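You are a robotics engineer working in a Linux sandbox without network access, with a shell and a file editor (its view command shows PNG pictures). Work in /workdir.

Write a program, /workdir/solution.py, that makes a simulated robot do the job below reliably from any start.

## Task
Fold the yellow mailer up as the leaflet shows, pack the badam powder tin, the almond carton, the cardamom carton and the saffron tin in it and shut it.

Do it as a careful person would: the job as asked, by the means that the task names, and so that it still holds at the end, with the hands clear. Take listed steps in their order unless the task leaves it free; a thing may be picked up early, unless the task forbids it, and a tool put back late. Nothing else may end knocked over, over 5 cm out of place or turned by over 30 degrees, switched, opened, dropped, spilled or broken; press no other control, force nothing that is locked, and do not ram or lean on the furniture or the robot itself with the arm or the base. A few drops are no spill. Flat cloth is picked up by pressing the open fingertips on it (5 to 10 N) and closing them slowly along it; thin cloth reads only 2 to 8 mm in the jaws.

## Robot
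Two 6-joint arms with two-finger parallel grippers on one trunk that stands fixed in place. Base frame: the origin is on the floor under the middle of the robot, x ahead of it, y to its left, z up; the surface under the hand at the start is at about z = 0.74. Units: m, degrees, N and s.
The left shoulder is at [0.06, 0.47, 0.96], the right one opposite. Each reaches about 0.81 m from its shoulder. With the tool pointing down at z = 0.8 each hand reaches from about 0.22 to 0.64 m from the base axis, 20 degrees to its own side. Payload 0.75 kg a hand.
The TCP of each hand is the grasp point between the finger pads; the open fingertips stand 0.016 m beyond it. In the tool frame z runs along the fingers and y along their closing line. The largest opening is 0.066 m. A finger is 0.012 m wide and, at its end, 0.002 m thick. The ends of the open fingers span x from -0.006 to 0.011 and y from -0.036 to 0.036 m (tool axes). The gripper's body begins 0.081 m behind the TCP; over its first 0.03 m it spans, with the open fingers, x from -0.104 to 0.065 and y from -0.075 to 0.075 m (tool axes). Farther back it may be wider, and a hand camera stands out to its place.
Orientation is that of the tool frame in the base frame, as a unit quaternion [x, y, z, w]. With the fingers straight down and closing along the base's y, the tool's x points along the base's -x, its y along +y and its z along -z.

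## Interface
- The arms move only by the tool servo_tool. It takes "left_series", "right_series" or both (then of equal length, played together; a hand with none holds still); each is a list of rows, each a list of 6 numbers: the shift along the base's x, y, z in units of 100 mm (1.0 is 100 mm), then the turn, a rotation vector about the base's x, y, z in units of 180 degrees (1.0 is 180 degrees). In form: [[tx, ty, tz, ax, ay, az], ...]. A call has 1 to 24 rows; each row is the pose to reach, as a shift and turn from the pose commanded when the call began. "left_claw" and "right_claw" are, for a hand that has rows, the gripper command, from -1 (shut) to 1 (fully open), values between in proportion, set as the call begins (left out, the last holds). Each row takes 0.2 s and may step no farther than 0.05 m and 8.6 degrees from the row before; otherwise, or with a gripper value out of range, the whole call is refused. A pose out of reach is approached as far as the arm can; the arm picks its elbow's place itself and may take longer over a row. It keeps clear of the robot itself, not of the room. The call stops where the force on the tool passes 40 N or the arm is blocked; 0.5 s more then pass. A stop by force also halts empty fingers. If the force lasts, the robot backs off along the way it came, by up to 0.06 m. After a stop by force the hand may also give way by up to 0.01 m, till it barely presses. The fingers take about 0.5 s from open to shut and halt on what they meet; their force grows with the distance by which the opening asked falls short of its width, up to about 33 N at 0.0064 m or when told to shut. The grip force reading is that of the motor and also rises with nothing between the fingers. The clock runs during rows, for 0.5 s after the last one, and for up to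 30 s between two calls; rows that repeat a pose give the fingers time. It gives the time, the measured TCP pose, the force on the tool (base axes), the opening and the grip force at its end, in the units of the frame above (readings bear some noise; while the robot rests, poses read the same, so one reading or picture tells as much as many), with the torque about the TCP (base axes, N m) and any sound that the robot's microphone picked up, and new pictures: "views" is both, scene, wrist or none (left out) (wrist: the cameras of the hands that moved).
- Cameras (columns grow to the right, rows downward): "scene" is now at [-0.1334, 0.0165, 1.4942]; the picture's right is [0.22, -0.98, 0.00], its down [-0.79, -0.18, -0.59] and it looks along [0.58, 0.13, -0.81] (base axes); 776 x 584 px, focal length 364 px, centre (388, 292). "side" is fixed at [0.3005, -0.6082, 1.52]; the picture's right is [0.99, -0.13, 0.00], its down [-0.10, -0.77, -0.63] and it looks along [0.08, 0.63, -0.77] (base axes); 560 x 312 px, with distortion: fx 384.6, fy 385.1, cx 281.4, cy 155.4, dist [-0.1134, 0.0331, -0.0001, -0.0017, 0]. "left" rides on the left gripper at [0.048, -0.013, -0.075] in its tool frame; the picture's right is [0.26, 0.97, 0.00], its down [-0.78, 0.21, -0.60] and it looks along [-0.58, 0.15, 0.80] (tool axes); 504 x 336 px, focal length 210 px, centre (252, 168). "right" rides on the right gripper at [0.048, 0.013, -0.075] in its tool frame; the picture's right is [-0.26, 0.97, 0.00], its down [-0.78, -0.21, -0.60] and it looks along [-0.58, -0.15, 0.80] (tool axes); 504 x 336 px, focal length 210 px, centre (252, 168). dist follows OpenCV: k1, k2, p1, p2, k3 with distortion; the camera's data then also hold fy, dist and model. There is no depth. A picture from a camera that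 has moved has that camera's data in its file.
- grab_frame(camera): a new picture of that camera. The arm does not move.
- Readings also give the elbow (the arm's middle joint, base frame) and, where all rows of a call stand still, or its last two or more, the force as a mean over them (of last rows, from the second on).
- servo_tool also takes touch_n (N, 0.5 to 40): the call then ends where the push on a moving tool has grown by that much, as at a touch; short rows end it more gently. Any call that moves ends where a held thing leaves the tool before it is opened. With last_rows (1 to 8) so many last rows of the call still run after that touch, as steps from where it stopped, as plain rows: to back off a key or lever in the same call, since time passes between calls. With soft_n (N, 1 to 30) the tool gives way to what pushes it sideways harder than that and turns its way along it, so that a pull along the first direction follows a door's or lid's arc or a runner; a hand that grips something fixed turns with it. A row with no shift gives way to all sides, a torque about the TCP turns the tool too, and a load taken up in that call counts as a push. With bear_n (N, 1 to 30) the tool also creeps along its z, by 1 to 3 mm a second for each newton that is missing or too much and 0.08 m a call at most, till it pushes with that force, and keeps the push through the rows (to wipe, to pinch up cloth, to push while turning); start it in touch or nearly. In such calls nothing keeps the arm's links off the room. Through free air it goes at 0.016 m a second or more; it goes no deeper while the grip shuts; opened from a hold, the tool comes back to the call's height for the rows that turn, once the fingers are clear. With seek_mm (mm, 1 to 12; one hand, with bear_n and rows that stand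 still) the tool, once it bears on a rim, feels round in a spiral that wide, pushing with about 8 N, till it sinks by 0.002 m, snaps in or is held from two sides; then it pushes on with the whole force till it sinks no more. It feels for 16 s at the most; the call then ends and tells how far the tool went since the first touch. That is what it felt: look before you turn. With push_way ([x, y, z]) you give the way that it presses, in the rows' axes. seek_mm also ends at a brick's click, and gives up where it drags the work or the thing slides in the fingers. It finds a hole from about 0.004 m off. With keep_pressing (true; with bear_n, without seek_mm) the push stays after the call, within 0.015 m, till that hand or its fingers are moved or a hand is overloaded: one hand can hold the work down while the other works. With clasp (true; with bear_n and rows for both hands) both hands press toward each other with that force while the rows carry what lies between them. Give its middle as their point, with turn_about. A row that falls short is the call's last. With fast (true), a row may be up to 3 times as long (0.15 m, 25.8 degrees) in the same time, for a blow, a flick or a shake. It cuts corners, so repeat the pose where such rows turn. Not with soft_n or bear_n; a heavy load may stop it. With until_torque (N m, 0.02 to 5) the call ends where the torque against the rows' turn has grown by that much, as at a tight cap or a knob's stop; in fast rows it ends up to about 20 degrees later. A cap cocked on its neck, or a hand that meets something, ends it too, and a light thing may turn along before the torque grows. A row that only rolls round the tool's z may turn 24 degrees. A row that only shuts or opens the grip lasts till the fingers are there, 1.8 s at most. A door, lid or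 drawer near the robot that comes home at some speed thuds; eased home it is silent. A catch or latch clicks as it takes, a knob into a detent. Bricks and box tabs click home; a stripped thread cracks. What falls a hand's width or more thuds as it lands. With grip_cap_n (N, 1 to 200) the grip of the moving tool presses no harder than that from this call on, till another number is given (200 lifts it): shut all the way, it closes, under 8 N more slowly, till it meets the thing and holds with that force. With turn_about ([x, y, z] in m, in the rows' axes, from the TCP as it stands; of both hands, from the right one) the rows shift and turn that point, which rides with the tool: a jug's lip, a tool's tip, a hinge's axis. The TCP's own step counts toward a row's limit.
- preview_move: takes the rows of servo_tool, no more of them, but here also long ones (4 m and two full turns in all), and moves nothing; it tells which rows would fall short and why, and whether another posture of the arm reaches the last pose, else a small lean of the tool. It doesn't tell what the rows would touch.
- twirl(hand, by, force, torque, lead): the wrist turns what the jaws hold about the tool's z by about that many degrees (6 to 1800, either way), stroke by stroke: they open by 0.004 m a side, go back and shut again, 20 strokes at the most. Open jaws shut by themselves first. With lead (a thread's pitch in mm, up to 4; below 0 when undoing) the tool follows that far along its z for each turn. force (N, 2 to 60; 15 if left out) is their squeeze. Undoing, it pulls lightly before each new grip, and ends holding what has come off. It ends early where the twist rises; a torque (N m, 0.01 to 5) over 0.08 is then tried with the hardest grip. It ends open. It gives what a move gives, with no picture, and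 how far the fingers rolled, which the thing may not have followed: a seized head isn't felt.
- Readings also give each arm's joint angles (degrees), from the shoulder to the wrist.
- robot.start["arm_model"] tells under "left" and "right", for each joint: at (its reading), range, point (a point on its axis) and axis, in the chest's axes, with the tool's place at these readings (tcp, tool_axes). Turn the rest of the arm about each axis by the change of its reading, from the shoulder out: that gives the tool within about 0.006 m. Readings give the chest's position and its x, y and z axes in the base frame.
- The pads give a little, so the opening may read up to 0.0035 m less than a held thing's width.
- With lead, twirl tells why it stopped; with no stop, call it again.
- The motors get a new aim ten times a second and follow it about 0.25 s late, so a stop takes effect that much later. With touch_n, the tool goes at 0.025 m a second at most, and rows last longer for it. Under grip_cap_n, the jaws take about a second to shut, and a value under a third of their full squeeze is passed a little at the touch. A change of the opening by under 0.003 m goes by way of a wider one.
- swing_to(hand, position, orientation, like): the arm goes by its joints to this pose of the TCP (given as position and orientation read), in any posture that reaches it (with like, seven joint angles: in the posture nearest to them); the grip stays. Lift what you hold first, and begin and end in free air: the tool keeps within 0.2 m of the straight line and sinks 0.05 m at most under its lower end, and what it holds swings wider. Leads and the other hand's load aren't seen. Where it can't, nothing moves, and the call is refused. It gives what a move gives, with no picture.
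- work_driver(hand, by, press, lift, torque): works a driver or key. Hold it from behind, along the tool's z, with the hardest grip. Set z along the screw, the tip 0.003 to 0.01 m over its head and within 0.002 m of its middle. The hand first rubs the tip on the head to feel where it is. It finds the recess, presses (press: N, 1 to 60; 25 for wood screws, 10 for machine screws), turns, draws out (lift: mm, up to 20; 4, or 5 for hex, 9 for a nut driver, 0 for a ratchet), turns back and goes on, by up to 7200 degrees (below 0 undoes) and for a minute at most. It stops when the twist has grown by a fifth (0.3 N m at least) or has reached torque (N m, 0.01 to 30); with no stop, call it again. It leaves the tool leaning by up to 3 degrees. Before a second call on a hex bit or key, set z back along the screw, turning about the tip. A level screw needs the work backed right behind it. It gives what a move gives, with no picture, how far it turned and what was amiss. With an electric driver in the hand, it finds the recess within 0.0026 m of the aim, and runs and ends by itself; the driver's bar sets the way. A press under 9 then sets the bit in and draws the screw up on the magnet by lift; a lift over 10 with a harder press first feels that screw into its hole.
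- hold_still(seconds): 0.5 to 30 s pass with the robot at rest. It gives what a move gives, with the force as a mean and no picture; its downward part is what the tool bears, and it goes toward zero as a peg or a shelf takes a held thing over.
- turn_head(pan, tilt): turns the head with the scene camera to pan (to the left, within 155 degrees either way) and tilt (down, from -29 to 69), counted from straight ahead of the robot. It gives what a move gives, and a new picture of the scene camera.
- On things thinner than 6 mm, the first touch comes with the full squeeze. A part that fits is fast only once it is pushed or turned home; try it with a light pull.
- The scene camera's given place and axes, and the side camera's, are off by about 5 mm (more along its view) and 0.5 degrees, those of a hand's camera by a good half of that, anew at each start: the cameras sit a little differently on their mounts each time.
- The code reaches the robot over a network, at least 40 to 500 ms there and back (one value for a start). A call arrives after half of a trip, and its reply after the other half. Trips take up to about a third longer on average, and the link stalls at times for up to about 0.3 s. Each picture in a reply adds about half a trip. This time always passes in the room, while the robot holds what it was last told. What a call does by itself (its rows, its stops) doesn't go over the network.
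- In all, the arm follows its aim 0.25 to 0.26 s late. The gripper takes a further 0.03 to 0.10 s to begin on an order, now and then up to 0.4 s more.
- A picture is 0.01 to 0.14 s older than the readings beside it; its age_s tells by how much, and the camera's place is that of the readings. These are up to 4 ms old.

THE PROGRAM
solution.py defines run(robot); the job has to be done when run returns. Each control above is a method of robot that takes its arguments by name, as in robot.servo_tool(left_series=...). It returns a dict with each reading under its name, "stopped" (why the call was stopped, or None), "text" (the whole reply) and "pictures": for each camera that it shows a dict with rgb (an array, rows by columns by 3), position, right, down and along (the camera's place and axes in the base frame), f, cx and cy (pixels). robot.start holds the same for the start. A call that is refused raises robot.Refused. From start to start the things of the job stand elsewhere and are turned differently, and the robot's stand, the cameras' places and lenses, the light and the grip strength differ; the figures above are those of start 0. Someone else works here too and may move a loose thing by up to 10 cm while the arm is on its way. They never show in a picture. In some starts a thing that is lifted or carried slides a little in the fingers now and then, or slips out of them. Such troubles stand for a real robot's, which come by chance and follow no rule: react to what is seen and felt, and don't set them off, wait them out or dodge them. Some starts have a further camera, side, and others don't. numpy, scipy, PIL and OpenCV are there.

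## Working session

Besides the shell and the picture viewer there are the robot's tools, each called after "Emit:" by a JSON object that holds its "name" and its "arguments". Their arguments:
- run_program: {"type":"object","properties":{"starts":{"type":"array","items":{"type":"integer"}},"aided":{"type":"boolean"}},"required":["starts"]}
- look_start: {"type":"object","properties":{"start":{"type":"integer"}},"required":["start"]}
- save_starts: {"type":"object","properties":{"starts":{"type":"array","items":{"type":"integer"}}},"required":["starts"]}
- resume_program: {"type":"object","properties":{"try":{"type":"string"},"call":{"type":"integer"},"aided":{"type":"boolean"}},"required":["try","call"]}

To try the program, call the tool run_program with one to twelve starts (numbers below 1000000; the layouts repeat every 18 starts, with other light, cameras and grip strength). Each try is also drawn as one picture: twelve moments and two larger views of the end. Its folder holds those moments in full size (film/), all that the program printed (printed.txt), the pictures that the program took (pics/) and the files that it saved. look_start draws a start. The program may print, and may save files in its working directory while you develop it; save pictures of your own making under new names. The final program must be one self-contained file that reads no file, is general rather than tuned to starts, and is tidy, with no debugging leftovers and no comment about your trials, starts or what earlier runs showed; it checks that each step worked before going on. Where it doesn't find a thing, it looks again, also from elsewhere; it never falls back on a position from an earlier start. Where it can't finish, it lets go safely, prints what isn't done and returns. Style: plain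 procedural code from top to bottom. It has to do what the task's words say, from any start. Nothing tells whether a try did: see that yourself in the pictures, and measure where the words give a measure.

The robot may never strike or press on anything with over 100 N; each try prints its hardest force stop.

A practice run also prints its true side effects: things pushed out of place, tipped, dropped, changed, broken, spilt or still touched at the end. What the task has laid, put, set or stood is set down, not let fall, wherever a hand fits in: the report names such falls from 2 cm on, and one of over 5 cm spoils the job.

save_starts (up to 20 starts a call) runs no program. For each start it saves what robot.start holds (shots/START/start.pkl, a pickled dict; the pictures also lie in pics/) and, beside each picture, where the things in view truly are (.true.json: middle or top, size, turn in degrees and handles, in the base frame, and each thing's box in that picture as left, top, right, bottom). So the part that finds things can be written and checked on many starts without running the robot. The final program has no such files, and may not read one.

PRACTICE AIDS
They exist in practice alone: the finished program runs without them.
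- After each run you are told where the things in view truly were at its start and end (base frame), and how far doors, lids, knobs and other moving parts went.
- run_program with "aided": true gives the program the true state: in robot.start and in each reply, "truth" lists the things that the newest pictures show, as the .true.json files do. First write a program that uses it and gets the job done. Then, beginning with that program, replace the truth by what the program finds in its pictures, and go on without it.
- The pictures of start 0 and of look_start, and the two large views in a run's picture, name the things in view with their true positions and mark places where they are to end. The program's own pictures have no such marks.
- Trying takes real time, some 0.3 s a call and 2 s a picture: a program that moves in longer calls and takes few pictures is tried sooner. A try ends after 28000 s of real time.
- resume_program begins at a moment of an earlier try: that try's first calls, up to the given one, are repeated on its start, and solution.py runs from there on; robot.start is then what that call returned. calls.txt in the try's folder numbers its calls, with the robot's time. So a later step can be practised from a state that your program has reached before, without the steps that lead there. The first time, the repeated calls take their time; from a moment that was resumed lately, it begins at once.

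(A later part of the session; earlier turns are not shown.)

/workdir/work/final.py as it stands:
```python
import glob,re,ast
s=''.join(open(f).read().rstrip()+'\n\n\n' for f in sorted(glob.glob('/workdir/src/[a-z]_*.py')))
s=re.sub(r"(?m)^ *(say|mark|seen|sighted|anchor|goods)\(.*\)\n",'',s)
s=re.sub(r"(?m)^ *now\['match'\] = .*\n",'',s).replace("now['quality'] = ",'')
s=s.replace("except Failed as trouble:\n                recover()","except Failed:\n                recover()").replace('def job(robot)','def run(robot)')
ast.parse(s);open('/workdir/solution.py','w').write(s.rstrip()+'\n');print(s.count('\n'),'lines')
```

Emit:
{"name": "run_program", "arguments": {"starts": [203,204,209,211,212,213,214,215], "aided": true}}

```text
start 203: the program ran to its end; ended at 1318 s after 443 calls; force stops 0; side effects: none; picture: runs/081_start203/film.png
truly, at the start (base frame, m): yellow mailer middle [0.323, -0.087, 0.741], turned -120.0 degrees; badam powder tin middle [0.318, 0.184, 0.753], turned -34.0 degrees; yellow mailer inside top [0.326, -0.089, 0.743], turned -120.0 degrees; almond carton middle [0.527, 0.165, 0.75], turned 106.0 degrees; cardamom carton middle [0.382, -0.393, 0.749], turned 106.0 degrees; saffron tin middle [0.623, -0.295, 0.748], turned 113.0 degrees; yellow mailer right lid wing middle [0.433, -0.289, 0.741], turned to 0.0 degrees (shut 90.0, open 0.0); yellow mailer right back ear middle [0.34, -0.252, 0.741], turned to 0.0 degrees (shut 90.0, open 0.0); yellow mailer lid middle [0.491, -0.183, 0.741], turned to -0.0 degrees (shut 90.0, open 0.0); yellow mailer back wall middle [0.408, -0.135, 0.741], turned to -0.0 degrees (shut 90.0, open 0.0); yellow mailer right outer wall middle [0.253, -0.208, 0.741],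 turned to 0.0 degrees (shut 90.0, open 0.0); yellow mailer tuck flap middle [0.572, -0.229, 0.741], turned to -0.0 degrees (shut 90.0, open 0.0); yellow mailer right wall top middle [0.236, -0.239, 0.741], turned to 0.0 degrees (shut 90.0, open 0.0); yellow mailer right inner wall middle [0.219, -0.268, 0.741], turned to 0.0 degrees (shut 90.0, open 0.0); yellow mailer left front ear middle [0.306, 0.078, 0.741], turned to -0.0 degrees (shut 90.0, open 0.0); yellow mailer left lid wing middle [0.553, -0.079, 0.741], turned to 0.0 degrees (shut 90.0, open 0.0)
truly, at the end (base frame, m): yellow mailer middle [0.439, -0.003, 0.741], turned -91.0 degrees; badam powder tin middle [0.464, -0.009, 0.756], turned -94.0 degrees; yellow mailer inside top [0.443, -0.003, 0.743], turned -91.0 degrees; almond carton middle [0.444, 0.057, 0.753], turned 172.0 degrees; cardamom carton middle [0.382, -0.393, 0.749], turned 106.0 degrees; saffron tin middle [0.623, -0.295, 0.748], turned 113.0 degrees; yellow mailer left wall top middle [0.441, 0.102, 0.804], turned to 92.8 degrees (shut 90.0, open 0.0); yellow mailer right wall top middle [0.436, -0.108, 0.804], turned to 94.8 degrees (shut 90.0, open 0.0); yellow mailer left outer wall middle [0.441, 0.105, 0.773], turned to 89.6 degrees (shut 90.0, open 0.0); yellow mailer right outer wall middle [0.436, -0.112, 0.773], turned to 89.6 degrees (shut 90.0, open 0.0); yellow mailer left front ear middle [0.404, 0.103, 0.772], turned to 89.6 degrees (shut 90.0, open 0.0); yellow mailer left lid wing middle [0.44, 0.094, 0.779], turned to 88.5 degrees (shut 90.0, open 0.0); yellow mailer right lid wing middle [0.436, -0.101, 0.779], turned to 88.1 degrees (shut 90.0, open 0.0); yellow mailer left inner wall middle [0.441, 0.098, 0.773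], turned to 87.0 degrees (shut 90.0, open 0.0); yellow mailer right inner wall middle [0.436, -0.105, 0.773], turned to 85.4 degrees (shut 90.0, open 0.0); yellow mailer left back ear middle [0.477, 0.101, 0.771], turned to 89.6 degrees (shut 90.0, open 0.0)
truly, parts that move: yellow mailer right lid wing turns from 90 (shut) to 0 (open) degrees: 0 at the start, -2.7 to 92.2 on the way, 88.1 at the end; yellow mailer right back ear turns from 90 (shut) to 0 (open) degrees: 0 at the start, -7.3 to 131.8 on the way, 89.6 at the end; yellow mailer lid turns from 90 (shut) to 0 (open) degrees: -0 at the start, -0.7 to 90.9 on the way, 90.8 at the end; yellow mailer back wall turns from 90 (shut) to 0 (open) degrees: -0 at the start, -0 to 100.4 on the way, 86.1 at the end; yellow mailer right outer wall turns from 90 (shut) to 0 (open) degrees: 0 at the start, -2.1 to 90.4 on the way, 89.6 at the end; yellow mailer tuck flap turns from 90 (shut) to 0 (open) degrees: -0 at the start, -0.1 to 119.8 on the way, 88.8 at the end; yellow mailer right wall top turns from 90 (shut) to 0 (open) degrees: 0 at the start, 0 to 99.3 on the way, 94.8 at the end; yellow mailer right inner wall turns from 90 (shut) to 0 (open) degrees: 0 at the start, 0 to 110.2 on the way, 85.4 at the end

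start 204: the program ran to its end; ended at 269 s after 87 calls; force stops 0; side effects: none; picture: runs/081_start204/film.png
truly, at the start (base frame, m): yellow mailer middle [0.31, -0.021, 0.741], turned -79.0 degrees; badam powder tin middle [0.255, 0.283, 0.753], turned -114.0 degrees; yellow mailer inside top [0.314, -0.02, 0.743], turned -79.0 degrees; almond carton middle [0.404, 0.254, 0.75], turned -47.0 degrees; cardamom carton middle [0.474, -0.194, 0.749], turned -117.0 degrees; saffron tin middle [0.357, -0.337, 0.748], turned -53.0 degrees; yellow mailer right outer wall middle [0.337, -0.158, 0.741], turned to 0.0 degrees (shut 90.0, open 0.0); yellow mailer right wall top middle [0.344, -0.193, 0.741], turned to 0.0 degrees (shut 90.0, open 0.0); yellow mailer right front ear middle [0.241, -0.172, 0.741], turned to -0.0 degrees (shut 90.0, open 0.0); yellow mailer right inner wall middle [0.35, -0.226, 0.741], turned to 0.0 degrees (shut 90.0, open 0.0); yellow mailer right back ear middle [0.431, -0.135, 0.741], turned to 0.0 degrees (shut 90.0, open 0.0); yellow mailer front wall middle [0.214, -0.04, 0.741], turned to 0.0 degrees (shut 90.0, open 0.0); yellow mailer back wall middle [0.407, -0.002, 0.741], turned to -0.0 degrees (shut 90.0, open 0.0); yellow mailer left outer wall middle [0.284, 0.116, 0.741], turned to 0.0 degrees (shut 90.0, open 0.0); yellow mailer left wall top middle [0.277, 0.151, 0.741], turned to 0.0 degrees (shut 90.0, open 0.0); yellow mailer left inner wall middle [0.271, 0.184, 0.741], turned to 0.0 degrees (shut 90.0, open 0.0)
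truly, at the end (base frame, m): yellow mailer middle [0.338, 0.001, 0.742], turned -88.0 degrees; badam powder tin middle [0.255, 0.283, 0.753], turned -114.0 degrees; yellow mailer inside top [0.342, 0.001, 0.743], turned -88.0 degrees; almond carton middle [0.353, 0.306, 0.75], turned -89.0 degrees; cardamom carton middle [0.507, -0.288, 0.749], turned -89.0 degrees; saffron tin middle [0.357, -0.337, 0.748], turned -53.0 degrees; yellow mailer right inner wall middle [0.344, -0.208, 0.742], turned to -0.0 degrees (shut 90.0, open 0.0); yellow mailer left inner wall middle [0.332, 0.21, 0.742], turned to -0.0 degrees (shut 90.0, open 0.0); yellow mailer right wall top middle [0.343, -0.173, 0.742], turned to 0.3 degrees (shut 90.0, open 0.0); yellow mailer left wall top middle [0.333, 0.176, 0.742], turned to 0.4 degrees (shut 90.0, open 0.0); yellow mailer right outer wall middle [0.342, -0.139, 0.742], turned to 0.0 degrees (shut 90.0, open 0.0); yellow mailer left outer wall middle [0.334, 0.141, 0.742], turned to 0.0 degrees (shut 90.0, open 0.0); yellow mailer right front ear middle [0.245, -0.136, 0.742], turned to 0.0 degrees (shut 90.0, open 0.0); yellow mailer left front ear middle [0.237, 0.133, 0.742], turned to 0.0 degrees (shut 90.0, open 0.0); yellow mailer right back ear middle [0.439, -0.131, 0.742], turned to 0.0 degrees (shut 90.0, open 0.0); yellow mailer left back ear middle [0.431, 0.139, 0.742], turned to 0.1 degrees (shut 90.0, open 0.0)
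truly, parts that move: yellow mailer right outer wall turns from 90 (shut) to 0 (open) degrees: 0 at the start, 0 to 0.1 on the way, 0 at the end; yellow mailer right wall top turns from 90 (shut) to 0 (open) degrees: 0 at the start, 0 to 0.3 on the way, 0.3 at the end; yellow mailer right front ear turns from 90 (shut) to 0 (open) degrees: -0 at the start, -0 to -0 on the way, 0 at the end; yellow mailer right inner wall turns from 90 (shut) to 0 (open) degrees: 0 at the start, 0 to 0 on the way, -0 at the end; yellow mailer right back ear turns from 90 (shut) to 0 (open) degrees: 0 at the start, 0 to 0.1 on the way, 0 at the end; yellow mailer front wall turns from 90 (shut) to 0 (open) degrees: 0 at the start, 0 to 0 on the way, 0 at the end; yellow mailer back wall turns from 90 (shut) to 0 (open) degrees: -0 at the start, -0 to -0 on the way, -0 at the end; yellow mailer left outer wall turns from 90 (shut) to 0 (open) degrees: 0 at the start, 0 to 0 on the way, 0 at the end

start 209: the program ran to its end; ended at 1448 s after 476 calls; force stops 0; side effects: none; picture: runs/081_start209/film.png
truly, at the start (base frame, m): yellow mailer middle [0.315, -0.056, 0.741], turned -74.0 degrees; badam powder tin middle [0.356, 0.249, 0.753], turned -62.0 degrees; yellow mailer inside top [0.319, -0.054, 0.743], turned -74.0 degrees; almond carton middle [0.504, 0.233, 0.75], turned 94.0 degrees; cardamom carton middle [0.509, -0.289, 0.749], turned -153.0 degrees; saffron tin middle [0.37, -0.375, 0.748], turned 129.0 degrees; yellow mailer right outer wall middle [0.353, -0.19, 0.741], turned to 0.0 degrees (shut 90.0, open 0.0); yellow mailer right wall top middle [0.362, -0.224, 0.741], turned to 0.0 degrees (shut 90.0, open 0.0); yellow mailer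 right back ear middle [0.445, -0.159, 0.741], turned to 0.0 degrees (shut 90.0, open 0.0); yellow mailer right inner wall middle [0.372, -0.257, 0.741], turned to 0.0 degrees (shut 90.0, open 0.0); yellow mailer right front ear middle [0.258, -0.211, 0.741], turned to -0.0 degrees (shut 90.0, open 0.0); yellow mailer back wall middle [0.41, -0.029, 0.741], turned to -0.0 degrees (shut 90.0, open 0.0); yellow mailer left back ear middle [0.372, 0.1, 0.741], turned to 0.0 degrees (shut 90.0, open 0.0); yellow mailer right lid wing middle [0.536, -0.119, 0.741], turned to 0.0 degrees (shut 90.0, open 0.0); yellow mailer left wall top middle [0.268, 0.113, 0.741], turned to 0.0 degrees (shut 90.0, open 0.0); yellow mailer left outer wall middle [0.277, 0.079, 0.741], turned to 0.0 degrees (shut 90.0, open 0.0)
truly, at the end (base frame, m): yellow mailer middle [0.448, -0.007, 0.741], turned -90.0 degrees; badam powder tin middle [0.474, -0.011, 0.756], turned -123.0 degrees; yellow mailer inside top [0.452, -0.007, 0.743], turned -90.0 degrees; almond carton middle [0.452, 0.054, 0.753], turned 174.0 degrees; cardamom carton middle [0.455, -0.071, 0.752], turned -179.0 degrees; saffron tin middle [0.422, -0.009, 0.751], turned -175.0 degrees; yellow mailer left wall top middle [0.449, 0.099, 0.804], turned to 91.6 degrees (shut 90.0, open 0.0); yellow mailer right wall top middle [0.448, -0.112, 0.804], turned to 93.5 degrees (shut 90.0, open 0.0); yellow mailer left outer wall middle [0.449, 0.102, 0.773], turned to 89.6 degrees (shut 90.0, open 0.0); yellow mailer right outer wall middle [0.448, -0.115, 0.773], turned to 89.6 degrees (shut 90.0, open 0.0); yellow mailer left lid wing middle [0.448, 0.091, 0.779], turned to 88.8 degrees (shut 90.0, open 0.0); yellow mailer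 left front ear middle [0.412, 0.099, 0.773], turned to 89.6 degrees (shut 90.0, open 0.0); yellow mailer left inner wall middle [0.449, 0.095, 0.773], turned to 88.0 degrees (shut 90.0, open 0.0); yellow mailer right front ear middle [0.411, -0.112, 0.773], turned to 89.6 degrees (shut 90.0, open 0.0); yellow mailer right lid wing middle [0.448, -0.104, 0.779], turned to 88.9 degrees (shut 90.0, open 0.0); yellow mailer right inner wall middle [0.448, -0.108, 0.773], turned to 86.0 degrees (shut 90.0, open 0.0)
truly, parts that move: yellow mailer right outer wall turns from 90 (shut) to 0 (open) degrees: 0 at the start, -3.1 to 90.4 on the way, 89.6 at the end; yellow mailer right wall top turns from 90 (shut) to 0 (open) degrees: 0 at the start, -0.5 to 99.5 on the way, 93.5 at the end; yellow mailer right back ear turns from 90 (shut) to 0 (open) degrees: 0 at the start, -7.7 to 132.9 on the way, 89.6 at the end; yellow mailer right inner wall turns from 90 (shut) to 0 (open) degrees: 0 at the start, -0.1 to 109.8 on the way, 86 at the end; yellow mailer right front ear turns from 90 (shut) to 0 (open) degrees: -0 at the start, -36.1 to 139.9 on the way, 89.6 at the end; yellow mailer back wall turns from 90 (shut) to 0 (open) degrees: -0 at the start, -0 to 100.2 on the way, 85.6 at the end; yellow mailer left back ear turns from 90 (shut) to 0 (open) degrees: 0 at the start, -20.2 to 130 on the way, 89.5 at the end; yellow mailer right lid wing turns from 90 (shut) to 0 (open) degrees: 0 at the start, -4.8 to 92.9 on the way, 88.9 at the end

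start 211: the program ran to its end; ended at 1432 s after 462 calls; force stops 0; side effects: none; picture: runs/081_start211/film.png
truly, at the start (base frame, m): yellow mailer middle [0.322, -0.011, 0.741], turned -83.0 degrees; badam powder tin middle [0.375, 0.282, 0.753], turned 122.0 degrees; yellow mailer inside top [0.326, -0.011, 0.743], turned -83.0 degrees; almond carton middle [0.599, 0.227, 0.75], turned 6.0 degrees; cardamom carton middle [0.347, -0.328, 0.749], turned 124.0 degrees; saffron tin middle [0.517, -0.237, 0.748], turned -144.0 degrees; yellow mailer left back ear middle [0.4, 0.135, 0.741], turned to 0.0 degrees (shut 90.0, open 0.0); yellow mailer right outer wall middle [0.34, -0.15, 0.741], turned to 0.0 degrees (shut 90.0, open 0.0); yellow mailer left wall top middle [0.299, 0.162, 0.741], turned to 0.0 degrees (shut 90.0, open 0.0); yellow mailer left outer wall middle [0.304, 0.128, 0.741], turned to 0.0 degrees (shut 90.0, open 0.0); yellow mailer left inner wall middle [0.295, 0.196, 0.741], turned to 0.0 degrees (shut 90.0, open 0.0); yellow mailer right wall top middle [0.345, -0.184, 0.741], turned to 0.0 degrees (shut 90.0, open 0.0); yellow mailer right front ear middle [0.244, -0.157, 0.741], turned to -0.0 degrees (shut 90.0, open 0.0); yellow mailer left lid wing middle [0.501, 0.134, 0.741], turned to 0.0 degrees (shut 90.0, open 0.0); yellow mailer right inner wall middle [0.349, -0.218, 0.741], turned to 0.0 degrees (shut 90.0, open 0.0); yellow mailer right back ear middle [0.435, -0.132, 0.741], turned to 0.0 degrees (shut 90.0, open 0.0)
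truly, at the end (base frame, m): yellow mailer middle [0.412, -0.005, 0.741], turned -91.0 degrees; badam powder tin middle [0.435, -0.009, 0.756], turned 61.0 degrees; yellow mailer inside top [0.416, -0.005, 0.743], turned -91.0 degrees; almond carton middle [0.416, 0.06, 0.753], turned -6.0 degrees; cardamom carton middle [0.413, -0.07, 0.752], turned -178.0 degrees; saffron tin middle [0.536, -0.268, 0.748], turned -144.0 degrees; yellow mailer left wall top middle [0.414, 0.1, 0.804], turned to 92.3 degrees (shut 90.0, open 0.0); yellow mailer right wall top middle [0.41, -0.11, 0.804], turned to 94.6 degrees (shut 90.0, open 0.0); yellow mailer left outer wall middle [0.414, 0.104, 0.773], turned to 89.6 degrees (shut 90.0, open 0.0); yellow mailer right outer wall middle [0.41, -0.113, 0.773], turned to 89.6 degrees (shut 90.0, open 0.0); yellow mailer left lid wing middle [0.414, 0.093, 0.779], turned to 88.5 degrees (shut 90.0, open 0.0); yellow mailer right lid wing middle [0.409, -0.103, 0.779], turned to 87.9 degrees (shut 90.0, open 0.0); yellow mailer left front ear middle [0.377, 0.101, 0.772], turned to 89.6 degrees (shut 90.0, open 0.0); yellow mailer left inner wall middle [0.414, 0.097, 0.773], turned to 87.6 degrees (shut 90.0, open 0.0); yellow mailer right front ear middle [0.373, -0.109, 0.772], turned to 89.6 degrees (shut 90.0, open 0.0); yellow mailer right inner wall middle [0.41, -0.107, 0.773], turned to 85.8 degrees (shut 90.0, open 0.0)
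truly, parts that move: yellow mailer left back ear turns from 90 (shut) to 0 (open) degrees: 0 at the start, -18.8 to 132.4 on the way, 89.5 at the end; yellow mailer right outer wall turns from 90 (shut) to 0 (open) degrees: 0 at the start, -3.9 to 90.4 on the way, 89.6 at the end; yellow mailer left wall top turns from 90 (shut) to 0 (open) degrees: 0 at the start, -0.9 to 99.3 on the way, 92.3 at the end; yellow mailer left outer wall turns from 90 (shut) to 0 (open) degrees: 0 at the start, -2.1 to 93.6 on the way, 89.6 at the end; yellow mailer left inner wall turns from 90 (shut) to 0 (open) degrees: 0 at the start, -0.1 to 110.4 on the way, 87.6 at the end; yellow mailer right wall top turns from 90 (shut) to 0 (open) degrees: 0 at the start, -0.7 to 99.4 on the way, 94.6 at the end; yellow mailer right front ear turns from 90 (shut) to 0 (open) degrees: -0 at the start, -28.7 to 139.3 on the way, 89.6 at the end; yellow mailer left lid wing turns from 90 (shut) to 0 (open) degrees: 0 at the start, -0.3 to 91.4 on the way, 88.5 at the end

start 212: the program ran to its end; ended at 1228 s after 441 calls; force stops 0; side effects: none; picture: runs/081_start212/film.png
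truly, at the start (base frame, m): yellow mailer middle [0.339, 0.005, 0.741], turned -64.0 degrees; badam powder tin middle [0.575, 0.305, 0.753], turned -108.0 degrees; yellow mailer inside top [0.343, 0.007, 0.743], turned -64.0 degrees; almond carton middle [0.371, 0.324, 0.75], turned -172.0 degrees; cardamom carton middle [0.521, -0.273, 0.749], turned 70.0 degrees; saffron tin middle [0.432, -0.308, 0.748], turned -47.0 degrees; yellow mailer left outer wall middle [0.277, 0.131, 0.741], turned to 0.0 degrees (shut 90.0, open 0.0); yellow mailer left back ear middle [0.366, 0.169, 0.741], turned to 0.0 degrees (shut 90.0, open 0.0); yellow mailer left wall top middle [0.261, 0.162, 0.741], turned to 0.0 degrees (shut 90.0, open 0.0); yellow mailer left inner wall middle [0.246, 0.193, 0.741], turned to 0.0 degrees (shut 90.0, open 0.0); yellow mailer back wall middle [0.427, 0.049, 0.741], turned to -0.0 degrees (shut 90.0, open 0.0); yellow mailer right front ear middle [0.312, -0.158, 0.741], turned to -0.0 degrees (shut 90.0, open 0.0); yellow mailer left front ear middle [0.193, 0.083, 0.741], turned to -0.0 degrees (shut 90.0, open 0.0); yellow mailer left lid wing middle [0.461, 0.2, 0.741], turned to 0.0 degrees (shut 90.0, open 0.0); yellow mailer right outer wall middle [0.401, -0.12, 0.741], turned to 0.0 degrees (shut 90.0, open 0.0); yellow mailer right wall top middle [0.417, -0.151, 0.741], turned to 0.0 degrees (shut 90.0, open 0.0)
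truly, at the end (base frame, m): yellow mailer middle [0.425, -0.003, 0.741], turned -90.0 degrees; badam powder tin middle [0.581, 0.299, 0.753], turned -108.0 degrees; yellow mailer inside top [0.429, -0.003, 0.743], turned -90.0 degrees; almond carton middle [0.425, 0.055, 0.753], turned -5.0 degrees; cardamom carton middle [0.447, -0.133, 0.749], turned -180.0 degrees; saffron tin middle [0.429, -0.333, 0.748], turned -47.0 degrees; yellow mailer left lid wing middle [0.495, 0.118, 0.871], turned to -0.1 degrees (shut 90.0, open 0.0); yellow mailer tuck flap middle [0.497, -0.003, 0.962], turned to -0.0 degrees (shut 90.0, open 0.0); yellow mailer left wall top middle [0.425, 0.102, 0.804], turned to 93.2 degrees (shut 90.0, open 0.0); yellow mailer lid middle [0.495, -0.003, 0.869], turned to 2.3 degrees (shut 90.0, open 0.0); yellow mailer right lid wing middle [0.496, -0.124, 0.871], turned to -1.4 degrees (shut 90.0, open 0.0); yellow mailer left front ear middle [0.388, 0.102, 0.772], turned to 89.6 degrees (shut 90.0, open 0.0); yellow mailer left inner wall middle [0.425, 0.098, 0.773], turned to 86.1 degrees (shut 90.0, open 0.0); yellow mailer left outer wall middle [0.425, 0.105, 0.773], turned to 89.6 degrees (shut 90.0, open 0.0); yellow mailer left back ear middle [0.463, 0.102, 0.773], turned to 89.6 degrees (shut 90.0, open 0.0); yellow mailer right wall top middle [0.425, -0.108, 0.804], turned to 93.3 degrees (shut 90.0, open 0.0)
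truly, parts that move: yellow mailer left outer wall turns from 90 (shut) to 0 (open) degrees: 0 at the start, -2.1 to 94.1 on the way, 89.6 at the end; yellow mailer left back ear turns from 90 (shut) to 0 (open) degrees: 0 at the start, -20.6 to 130.3 on the way, 89.6 at the end; yellow mailer left wall top turns from 90 (shut) to 0 (open) degrees: 0 at the start, -0.7 to 98.9 on the way, 93.2 at the end; yellow mailer left inner wall turns from 90 (shut) to 0 (open) degrees: 0 at the start, 0 to 110.2 on the way, 86.1 at the end; yellow mailer back wall turns from 90 (shut) to 0 (open) degrees: -0 at the start, -0 to 101.2 on the way, 87 at the end; yellow mailer right front ear turns from 90 (shut) to 0 (open) degrees: -0 at the start, -27.9 to 140.7 on the way, 89.6 at the end; yellow mailer left front ear turns from 90 (shut) to 0 (open) degrees: -0 at the start, -27.9 to 139.5 on the way, 89.6 at the end; yellow mailer left lid wing turns from 90 (shut) to 0 (open) degrees: 0 at the start, -0.1 to 0.1 on the way, -0.1 at the end

start 213: the program ran to its end; ended at 1275 s after 422 calls; force stops 0; side effects: none; picture: runs/081_start213/film.png
truly, at the start (base frame, m): yellow mailer middle [0.311, -0.006, 0.741], turned -69.0 degrees; badam powder tin middle [0.264, 0.335, 0.753], turned 123.0 degrees; yellow mailer inside top [0.314, -0.005, 0.743], turned -69.0 degrees; almond carton middle [0.445, 0.293, 0.75], turned -65.0 degrees; cardamom carton middle [0.252, -0.267, 0.749], turned 162.0 degrees; saffron tin middle [0.508, -0.212, 0.748], turned 41.0 degrees; yellow mailer left back ear middle [0.353, 0.154, 0.741], turned to 0.0 degrees (shut 90.0, open 0.0); yellow mailer left lid wing middle [0.45, 0.177, 0.741], turned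 to 0.0 degrees (shut 90.0, open 0.0); yellow mailer left wall top middle [0.248, 0.157, 0.741], turned to 0.0 degrees (shut 90.0, open 0.0); yellow mailer left outer wall middle [0.261, 0.125, 0.741], turned to 0.0 degrees (shut 90.0, open 0.0); yellow mailer left inner wall middle [0.236, 0.189, 0.741], turned to 0.0 degrees (shut 90.0, open 0.0); yellow mailer back wall middle [0.402, 0.029, 0.741], turned to -0.0 degrees (shut 90.0, open 0.0); yellow mailer right outer wall middle [0.361, -0.137, 0.741], turned to 0.0 degrees (shut 90.0, open 0.0); yellow mailer lid middle [0.492, 0.064, 0.741], turned to -0.0 degrees (shut 90.0, open 0.0); yellow mailer right wall top middle [0.373, -0.169, 0.741], turned to 0.0 degrees (shut 90.0, open 0.0); yellow mailer right front ear middle [0.269, -0.167, 0.741], turned to -0.0 degrees (shut 90.0, open 0.0)
truly, at the end (base frame, m): yellow mailer middle [0.43, -0.005, 0.741], turned -91.0 degrees; badam powder tin middle [0.453, -0.011, 0.756], turned 33.0 degrees; yellow mailer inside top [0.434, -0.005, 0.743], turned -91.0 degrees; almond carton middle [0.437, 0.055, 0.753], turned 173.0 degrees; cardamom carton middle [0.428, -0.071, 0.752], turned -2.0 degrees; saffron tin middle [0.541, -0.265, 0.748], turned 40.0 degrees; yellow mailer right wall top middle [0.429, -0.11, 0.804], turned to 94.3 degrees (shut 90.0, open 0.0); yellow mailer left wall top middle [0.431, 0.1, 0.804], turned to 92.1 degrees (shut 90.0, open 0.0); yellow mailer right outer wall middle [0.429, -0.113, 0.773], turned to 89.6 degrees (shut 90.0, open 0.0); yellow mailer left outer wall middle [0.431, 0.104, 0.773], turned to 89.6 degrees (shut 90.0, open 0.0); yellow mailer right lid wing middle [0.429, -0.102, 0.779], turned to 88.5 degrees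 (shut 90.0, open 0.0); yellow mailer left lid wing middle [0.431, 0.093, 0.779], turned to 88.6 degrees (shut 90.0, open 0.0); yellow mailer left front ear middle [0.393, 0.101, 0.773], turned to 89.6 degrees (shut 90.0, open 0.0); yellow mailer right front ear middle [0.391, -0.11, 0.773], turned to 89.6 degrees (shut 90.0, open 0.0); yellow mailer right inner wall middle [0.429, -0.106, 0.773], turned to 85.5 degrees (shut 90.0, open 0.0); yellow mailer left inner wall middle [0.431, 0.097, 0.773], turned to 87.6 degrees (shut 90.0, open 0.0)
truly, parts that move: yellow mailer left back ear turns from 90 (shut) to 0 (open) degrees: 0 at the start, -20.3 to 132.9 on the way, 89.6 at the end; yellow mailer left lid wing turns from 90 (shut) to 0 (open) degrees: 0 at the start, -0.1 to 91.8 on the way, 88.6 at the end; yellow mailer left wall top turns from 90 (shut) to 0 (open) degrees: 0 at the start, -0.8 to 99.4 on the way, 92.1 at the end; yellow mailer left outer wall turns from 90 (shut) to 0 (open) degrees: 0 at the start, -1.9 to 93.3 on the way, 89.6 at the end; yellow mailer left inner wall turns from 90 (shut) to 0 (open) degrees: 0 at the start, 0 to 111.9 on the way, 87.6 at the end; yellow mailer back wall turns from 90 (shut) to 0 (open) degrees: -0 at the start, -0 to 100.9 on the way, 86.5 at the end; yellow mailer right outer wall turns from 90 (shut) to 0 (open) degrees: 0 at the start, -2.7 to 90.4 on the way, 89.6 at the end; yellow mailer lid turns from 90 (shut) to 0 (open) degrees: -0 at the start, -0.8 to 91.2 on the way, 91 at the end

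start 214: the program ran to its end; ended at 475 s after 229 calls; force stops 2, the hardest at 40 N; side effects: none; picture: runs/081_start214/film.png
truly, at the start (base frame, m): yellow mailer middle [0.331, 0.026, 0.741], turned -68.0 degrees; badam powder tin middle [0.35, 0.29, 0.753], turned 107.0 degrees; yellow mailer inside top [0.335, 0.028, 0.743], turned -68.0 degrees; almond carton middle [0.537, 0.329, 0.75], turned -40.0 degrees; cardamom carton middle [0.512, -0.318, 0.749], turned -51.0 degrees; saffron tin middle [0.263, -0.301, 0.748], turned 75.0 degrees; yellow mailer left back ear middle [0.37, 0.188, 0.741], turned to 0.0 degrees (shut 90.0, open 0.0); yellow mailer left lid wing middle [0.467, 0.212, 0.741], turned to 0.0 degrees (shut 90.0, open 0.0); yellow mailer right front ear middle [0.292, -0.135, 0.741], turned to -0.0 degrees (shut 90.0, open 0.0); yellow mailer right outer wall middle [0.383, -0.103, 0.741], turned to 0.0 degrees (shut 90.0, open 0.0); yellow mailer right wall top middle [0.396, -0.136, 0.741], turned to 0.0 degrees (shut 90.0, open 0.0); yellow mailer right inner wall middle [0.409, -0.168, 0.741], turned to 0.0 degrees (shut 90.0, open 0.0); yellow mailer left outer wall middle [0.278, 0.156, 0.741], turned to 0.0 degrees (shut 90.0, open 0.0); yellow mailer left wall top middle [0.265, 0.189, 0.741], turned to 0.0 degrees (shut 90.0, open 0.0); yellow mailer left inner wall middle [0.252, 0.22, 0.741], turned to 0.0 degrees (shut 90.0, open 0.0); yellow mailer back wall middle [0.422, 0.063, 0.741], turned to -0.0 degrees (shut 90.0, open 0.0)
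truly, at the end (base frame, m): yellow mailer middle [0.474, -0.004, 0.742], turned -94.0 degrees; badam powder tin middle [0.35, 0.29, 0.753], turned 107.0 degrees; yellow mailer inside top [0.478, -0.005, 0.743], turned -94.0 degrees; almond carton middle [0.537, 0.329, 0.75], turned -40.0 degrees; cardamom carton middle [0.512, -0.318, 0.749], turned -51.0 degrees; saffron tin middle [0.263, -0.301, 0.748], turned 75.0 degrees; yellow mailer right inner wall middle [0.458, -0.213, 0.742], turned to -0.0 degrees (shut 90.0, open 0.0); yellow mailer left inner wall middle [0.49, 0.204, 0.742], turned to -0.0 degrees (shut 90.0, open 0.0); yellow mailer right wall top middle [0.46, -0.179, 0.742], turned to 0.8 degrees (shut 90.0, open 0.0); yellow mailer left front ear middle [0.408, 0.135, 0.771], turned to 10.6 degrees (shut 90.0, open 0.0); yellow mailer right front ear middle [0.382, -0.133, 0.768], turned to -1.2 degrees (shut 90.0, open 0.0); yellow mailer left wall top middle [0.488, 0.17, 0.742], turned to 0.6 degrees (shut 90.0, open 0.0); yellow mailer right outer wall middle [0.463, -0.144, 0.742], turned to 0.0 degrees (shut 90.0, open 0.0); yellow mailer left outer wall middle [0.485, 0.135, 0.741], turned to -0.0 degrees (shut 90.0, open 0.0); yellow mailer right back ear middle [0.55, -0.146, 0.764], turned to 5.5 degrees (shut 90.0, open 0.0); yellow mailer left back ear middle [0.573, 0.123, 0.762], turned to 0.1 degrees (shut 90.0, open 0.0)
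truly, parts that move: yellow mailer left back ear turns from 90 (shut) to 0 (open) degrees: 0 at the start, 0 to 0.1 on the way, 0.1 at the end; yellow mailer left lid wing turns from 90 (shut) to 0 (open) degrees: 0 at the start, 0 to 0.1 on the way, 0.1 at the end; yellow mailer right front ear turns from 90 (shut) to 0 (open) degrees: -0 at the start, -1.2 to 0.1 on the way, -1.2 at the end; yellow mailer right outer wall turns from 90 (shut) to 0 (open) degrees: 0 at the start, 0 to 0.1 on the way, 0 at the end; yellow mailer right wall top turns from 90 (shut) to 0 (open) degrees: 0 at the start, 0 to 0.8 on the way, 0.8 at the end; yellow mailer right inner wall turns from 90 (shut) to 0 (open) degrees: 0 at the start, 0 to 0 on the way, -0 at the end; yellow mailer left outer wall turns from 90 (shut) to 0 (open) degrees: 0 at the start, 0 to 0.1 on the way, -0 at the end; yellow mailer left wall top turns from 90 (shut) to 0 (open) degrees: 0 at the start, 0 to 1.1 on the way, 0.6 at the end

start 215: the program ran to its end; ended at 1324 s after 397 calls; force stops 0; side effects: none; picture: runs/081_start215/film.png
truly, at the start (base frame, m): yellow mailer middle [0.321, -0.003, 0.741], turned -98.0 degrees; badam powder tin middle [0.38, 0.342, 0.753], turned 95.0 degrees; yellow mailer inside top [0.325, -0.004, 0.743], turned -98.0 degrees; almond carton middle [0.574, 0.343, 0.75], turned 0.0 degrees; cardamom carton middle [0.383, -0.333, 0.749], turned 102.0 degrees; saffron tin middle [0.276, -0.314, 0.748], turned -88.0 degrees; yellow mailer left wall top middle [0.346, 0.17, 0.741], turned to 0.0 degrees (shut 90.0, open 0.0); yellow mailer left outer wall middle [0.341, 0.135, 0.741], turned to 0.0 degrees (shut 90.0, open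 0.0); yellow mailer left inner wall middle [0.351, 0.204, 0.741], turned to 0.0 degrees (shut 90.0, open 0.0); yellow mailer left front ear middle [0.245, 0.144, 0.741], turned to -0.0 degrees (shut 90.0, open 0.0); yellow mailer left back ear middle [0.436, 0.116, 0.741], turned to 0.0 degrees (shut 90.0, open 0.0); yellow mailer right outer wall middle [0.301, -0.142, 0.741], turned to 0.0 degrees (shut 90.0, open 0.0); yellow mailer right back ear middle [0.397, -0.151, 0.741], turned to 0.0 degrees (shut 90.0, open 0.0); yellow mailer right wall top middle [0.296, -0.176, 0.741], turned to 0.0 degrees (shut 90.0, open 0.0); yellow mailer right inner wall middle [0.291, -0.21, 0.741], turned to 0.0 degrees (shut 90.0, open 0.0); yellow mailer back wall middle [0.418, -0.017, 0.741], turned to -0.0 degrees (shut 90.0, open 0.0)
truly, at the end (base frame, m): yellow mailer middle [0.437, -0.01, 0.742], turned -91.0 degrees; badam powder tin middle [0.459, -0.011, 0.756], turned 35.0 degrees; yellow mailer inside top [0.441, -0.01, 0.743], turned -91.0 degrees; almond carton middle [0.44, 0.056, 0.753], turned -6.0 degrees; cardamom carton middle [0.438, -0.075, 0.752], turned -177.0 degrees; saffron tin middle [0.276, -0.314, 0.748], turned -88.0 degrees; yellow mailer right wall top middle [0.435, -0.115, 0.804], turned to 94.9 degrees (shut 90.0, open 0.0); yellow mailer left wall top middle [0.439, 0.095, 0.804], turned to 94.1 degrees (shut 90.0, open 0.0); yellow mailer right outer wall middle [0.434, -0.118, 0.773], turned to 89.6 degrees (shut 90.0, open 0.0); yellow mailer left outer wall middle [0.439, 0.099, 0.773], turned to 89.6 degrees (shut 90.0, open 0.0); yellow mailer right lid wing middle [0.434, -0.107, 0.779], turned to 88.7 degrees (shut 90.0,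 open 0.0); yellow mailer right front ear middle [0.397, -0.114, 0.773], turned to 89.6 degrees (shut 90.0, open 0.0); yellow mailer right inner wall middle [0.435, -0.111, 0.773], turned to 84.7 degrees (shut 90.0, open 0.0); yellow mailer left front ear middle [0.401, 0.096, 0.773], turned to 89.6 degrees (shut 90.0, open 0.0); yellow mailer left lid wing middle [0.438, 0.088, 0.779], turned to 88.9 degrees (shut 90.0, open 0.0); yellow mailer left inner wall middle [0.439, 0.092, 0.773], turned to 85.4 degrees (shut 90.0, open 0.0)
truly, parts that move: yellow mailer left wall top turns from 90 (shut) to 0 (open) degrees: 0 at the start, -0.7 to 99.6 on the way, 94.1 at the end; yellow mailer left outer wall turns from 90 (shut) to 0 (open) degrees: 0 at the start, -2.1 to 93.7 on the way, 89.6 at the end; yellow mailer left inner wall turns from 90 (shut) to 0 (open) degrees: 0 at the start, 0 to 107.6 on the way, 85.4 at the end; yellow mailer left front ear turns from 90 (shut) to 0 (open) degrees: -0 at the start, -27.9 to 140 on the way, 89.6 at the end; yellow mailer left back ear turns from 90 (shut) to 0 (open) degrees: 0 at the start, -20.7 to 131.2 on the way, 89.5 at the end; yellow mailer right outer wall turns from 90 (shut) to 0 (open) degrees: 0 at the start, -1.9 to 90.4 on the way, 89.6 at the end; yellow mailer right back ear turns from 90 (shut) to 0 (open) degrees: 0 at the start, -7.1 to 133.6 on the way, 89.6 at the end; yellow mailer right wall top turns from 90 (shut) to 0 (open) degrees: 0 at the start, 0 to 99.6 on the way, 94.9 at the end
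```

```bash
cd /workdir; for s in 203 211 213 215 209; do echo == $s; sed -n '/not in the mailer/,/^alm \[/p' runs/081_start$s/out.txt | grep -E ' (almo|card|bada|saff) |the .* (is|has) ' | grep -v MARK | cut -c1-90 | tail -6; done; echo == 204; tail -22 runs/081_start204/out.txt | cut -c1-130; echo == 212; sed -n '/cardamom carton is not in the mailer/,$p' runs/081_start212/out.txt | head -24 | cut -c1-130
```

```text
== 203
378 almo [-1.2 -0.1  0.1] c0.58 0.86 0.96 t0.37
378 card [ 54.  433.2  73.1] c0.06 0.27 0.46 t0.27
383 bada [ 0.8 -1.9  0. ] c1.03 1.06 1.14 t0.24
384 bada [ 0.8 -0.9  0. ] c0.85 0.88 1.05 t0.24
397 bada [ 0.4 -0.6 -0. ] c0.40 0.55 0.90 t0.16
397 saff [-168.9  333.4    0. ] c0.11 0.30 0.53 t0.09
== 211
380 card [-1.9  0.9  0.1] c0.63 0.68 0.77 t0.17
381 card [-1.9  0.9  0.1] c0.57 0.68 0.75 t0.16
397 card [-0.2  0.4  0.1] c0.79 0.83 0.98 t0.29
402 bada [-0.2 -0.1  0. ] c1.05 1.07 1.12 t0.24
403 bada [-1.2 -0.1  0. ] c1.00 1.04 1.07 t0.24
416 bada [ 1.1  0.3 -0. ] c0.37 0.44 0.79 t0.15
== 213
340 card [-0.8  1.6 -0.6] c0.61 0.78 0.91 t0.18
341 card [-1.8  1.6  1.4] c0.47 0.55 0.86 t0.17
358 card [-0.4 -0.5  2.4] c0.69 0.71 1.01 t0.23
362 bada [ 0.3 -1.7  0. ] c0.89 0.90 1.01 t0.23
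363 bada [ 0.3 -0.7  0. ] c0.74 0.81 0.97 t0.23
376 bada [ 0.9  0.1 -0. ] c0.39 0.43 0.64 t0.14
== 215
321 bada [-9.3 -1.   0. ] c1.04 1.09 1.12 t0.24
322 bada None c-0.28 -0.21 -0.09 t0.11
322 the badam powder tin is gone  
337 bada [-0.3 -1.8  0. ] c1.04 1.06 1.09 t0.24
338 bada [-0.3 -0.8  0. ] c0.96 0.98 1.09 t0.24
351 bada [ 1.5 -0.  -0. ] c0.36 0.43 0.75 t0.14
== 209
400 saff [-3.4  2.4  0. ] c0.96 1.01 1.05 t0.42
401 saff [ 0.7 -0.1  0. ] c0.38 0.68 0.81 t0.39
401 the saffron tin has moved  
416 saff [2.7 0.9 0. ] c1.01 1.03 1.07 t0.43
417 saff [3.7 0.9 0. ] c0.90 0.94 1.01 t0.43
430 saff [ 1.4 -0.2 -0. ] c0.26 0.49 0.83 t0.23
== 204
20 almo [-2.8  0.6 -0.5] c0.44 0.59 0.67 t0.20
22 picked  | l off 0 0 0 F6 w44.9 
26 set  | l off 1 1 0 F5 w44.9 
MARK 30 the cardamom carton is in the way
31 card [-0.5  1.9 -0.5] c0.68 0.76 0.92 t0.24
32 card [ 0.5  1.9 -0.5] c0.61 0.75 0.88 t0.22
34 picked  | r off 0 -1 -1 F5 w39.0 
38 set  | r off 1 0 0 F7 w39.0 
MARK 43 the right back ear does not stay up
MARK 43 the mailer is off its place
48 slid x:336 y:3 yaw:1 | l off -7 -6 0 F20 w0.1 | r off 5 -9 -1 F27 w0.2 
51 LOOK q0.93 e[-1.   0.6  0.3] ;  
57 curled  | r off 0 -1 0 F16 w47.8 
60 LOOK q0.96 e[-1.2  0.5  0.2] ;  
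MARK 60 the right back ear does not stay up
66 curled x:338 | r off 1 0 1 F19 w48.0 
69 LOOK q0.95 e[-0.9  0.6  0.1] ;  
MARK 69 the right back ear does not stay up
75 curled y:1 | r off 0 0 1 F16 w48.1 
78 LOOK q0.94 e[-1.   0.6  0.2] ;  
Stopped: the right back ear does not stay up. Not done: raising the front and back walls, folding the ears in, rolling the side wa
87 end  
== 212
MARK 335 the cardamom carton is not in the mailer
340 card [-1.7 -0.3 -0.3] c0.54 0.68 0.82 t0.18
341 card [-0.7 -0.3 -0.3] c0.57 0.60 0.80 t0.16
343 picked  | r off -1 -1 -3 F6 w38.7 
350 set rlw:1 x:388 y:113 yaw:-1 | r off -2 0 -2 F6 w38.7 
356 LOOK q0.47 e[  5.9 -76.    3.4] ; rlw:-2 rwt:93 x:398 y:116 
MARK 357 the cardamom carton is not in the mailer
MARK 357 the mailer is off its place
361 front wall x:400 y:100 yaw:-4 | r off -1 1 0 F13 w0.1 
361 the front wall is not between the fingers  
370 LOOK q0.62 e[-0.6  0.  -0.1] ;  
MARK 370 the mailer is off its place
374 front wall x:398 | r off -1 1 1 F15 w2.2 
375 slid x:425 y:-3 yaw:0 | r off -1 1 -1 F19 w2.3 
381 LOOK q0.63 e[-0.6  0.  -0.1] ;  
383 there is no way to put the cardamom carton aside  
392 LOOK q0.63 e[-0.4  0.  -0. ] ;  
MARK 393 the cardamom carton is not in the mailer
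396 there is no way to put the cardamom carton aside  
405 LOOK q0.63 e[-0.5  0.  -0.1] ;  
MARK 406 the cardamom carton is not in the mailer
409 there is no way to put the cardamom carton aside  
418 LOOK q0.63 e[-0.5 -0.2 -0.2] ;  
MARK 419 the cardamom carton is not in the mailer
```

```bash
cd /workdir && cut -c1-140 runs/081_start214/out.txt
```

```text
15 [11, 11] x:331 y:26 yaw:22 
MARK 18 the right back ear does not stay up
MARK 18 the mailer is off its place
23 slid x:344 y:-1 yaw:2 | l off -7 3 0 F32 w0.1 | r off 5 -6 -1 F15 w0.0 
26 LOOK q0.86 e[-0.1  0.5 -0.1] ;  
32 curled rbe:6 x:347 | r off 0 -1 1 F18 w48.0 
35 LOOK q0.90 e[ 0.1  0.3 -0. ] ;  
MARK 35 the back wall does not stay up
42 right back ear rbe:42 y:-3 | r off 0 -1 -1 F14 w2.4 
45 swung bw:101 rbe:-7 | r off 1 -2 -2 F17 w2.1 
49 LOOK q0.87 e[-0.5  0.2  0. ] ; bw:47 rbe:6 
MARK 49 the left front ear does not stay up
MARK 49 the mailer is off its place
52 STOP stopped in row 9 (left hand): the force on the tool passed its limit at 40 N (the readings
52 stopped in row 9 (left hand): the force on the tool passed its limit a x:363 
62 LOOK q0.89 e[-0.7  0.6  0.1] ; bw:44 x:358 
MARK 62 the mailer is off its place
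67 slid x:437 yaw:0 | l off -9 -5 1 F31 w0.0 | r off -7 2 0 F25 w0.0 
70 LOOK q0.88 e[-0.4  0.2  0.2] ; x:439 
76 curled lfe:35 x:441 y:-1 | l off 2 8 -1 F6 w49.9 
79 LOOK q0.91 e[-0.8  0.2  0. ] ; lfe:12 
MARK 79 the front wall does not stay up
86 left front ear lfe:38 y:1 | l off 0 1 -2 F6 w2.5 
87 swung fw:35 lfe:44 | l off -1 -1 1 F15 w2.1 
92 LOOK q0.91 e[-0.6  0.4  0.3] ; fw:16 lfe:22 
MARK 92 the front wall does not stay up
96 under fw:14 | l off -2 -1 -1 F19 w24.2 
97 90 fw:78 | l off -9 -2 -8 F11 w25.0 
98 STOP stopped in row 21 (right hand): the force on the tool passed its limit at 40 N (the readin
98 stopped in row 21 (right hand): the force on the tool passed its limit bw:41 fw:84 lfe:11 x:470 y:-3 yaw:-3 
108 LOOK q0.92 e[-0.4 -0.1 -0.2] ; fw:61 x:474 
MARK 108 the front wall does not stay up
MARK 108 the mailer is off its place
108 the right hand cannot reach [347. -81. 838.  27.  21. -89.   0.]  
116 LOOK q0.93 e[-0.5 -0.2 -0.2] ;  
MARK 116 the mailer is off its place
116 the right hand cannot reach [348. -81. 838.  27.  21. -89.   0.]  
124 LOOK q0.94 e[-0.4 -0.2 -0.2] ;  
MARK 124 the mailer is off its place
124 the right hand cannot reach [347. -81. 838.  27.  21. -89.   0.]  
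132 LOOK q0.94 e[-0.4 -0.2 -0.2] ;  
MARK 132 the mailer does not slide
132 the right hand cannot reach [348. -81. 838.  27.  21. -89.   0.]  
140 LOOK q0.91 e[-0.4 -0.2 -0.2] ;  
MARK 140 the mailer does not slide
140 the right hand cannot reach [348. -81. 838.  27.  21. -89.   0.]  
148 LOOK q0.93 e[-0.4 -0.1 -0.2] ;  
MARK 148 the mailer does not slide
148 the right hand cannot reach [348. -81. 838.  27.  21. -89.   0.]  
156 LOOK q0.93 e[-0.4 -0.2 -0.2] ;  
156 the mailer does not slide  
164 LOOK q0.93 e[-0.4 -0.2 -0.2] ;  
MARK 164 the front wall does not stay up
MARK 164 the mailer is off its place
164 the right hand cannot reach [347. -81. 838.  27.  21. -89.   0.]  
172 LOOK q0.94 e[-0.4 -0.1 -0.2] ;  
MARK 172 the mailer is off its place
172 the right hand cannot reach [347. -81. 838.  27.  21. -89.   0.]  
180 LOOK q0.93 e[-0.5 -0.2 -0.2] ;  
MARK 180 the mailer is off its place
180 the right hand cannot reach [348. -81. 838.  27.  21. -89.   0.]  
188 LOOK q0.93 e[-0.5 -0.1 -0.2] ;  
MARK 188 the mailer does not slide
188 the right hand cannot reach [347. -81. 838.  27.  21. -89.   0.]  
196 LOOK q0.94 e[-0.4 -0.2 -0.2] ;  
MARK 196 the mailer does not slide
196 the right hand cannot reach [348. -81. 838.  27.  21. -89.   0.]  
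204 LOOK q0.93 e[-0.5 -0.1 -0.2] ;  
MARK 204 the mailer does not slide
204 the right hand cannot reach [347. -81. 838.  28.  21. -89.   0.]  
212 LOOK q0.94 e[-0.4 -0.2 -0.2] ;  
212 the mailer does not slide  
220 LOOK q0.94 e[-0.4 -0.2 -0.2] ;  
Stopped: the front wall does not stay up. Not done: raising the front and back walls, folding the ears in, rolling the side walls in, packin
229 end  
```

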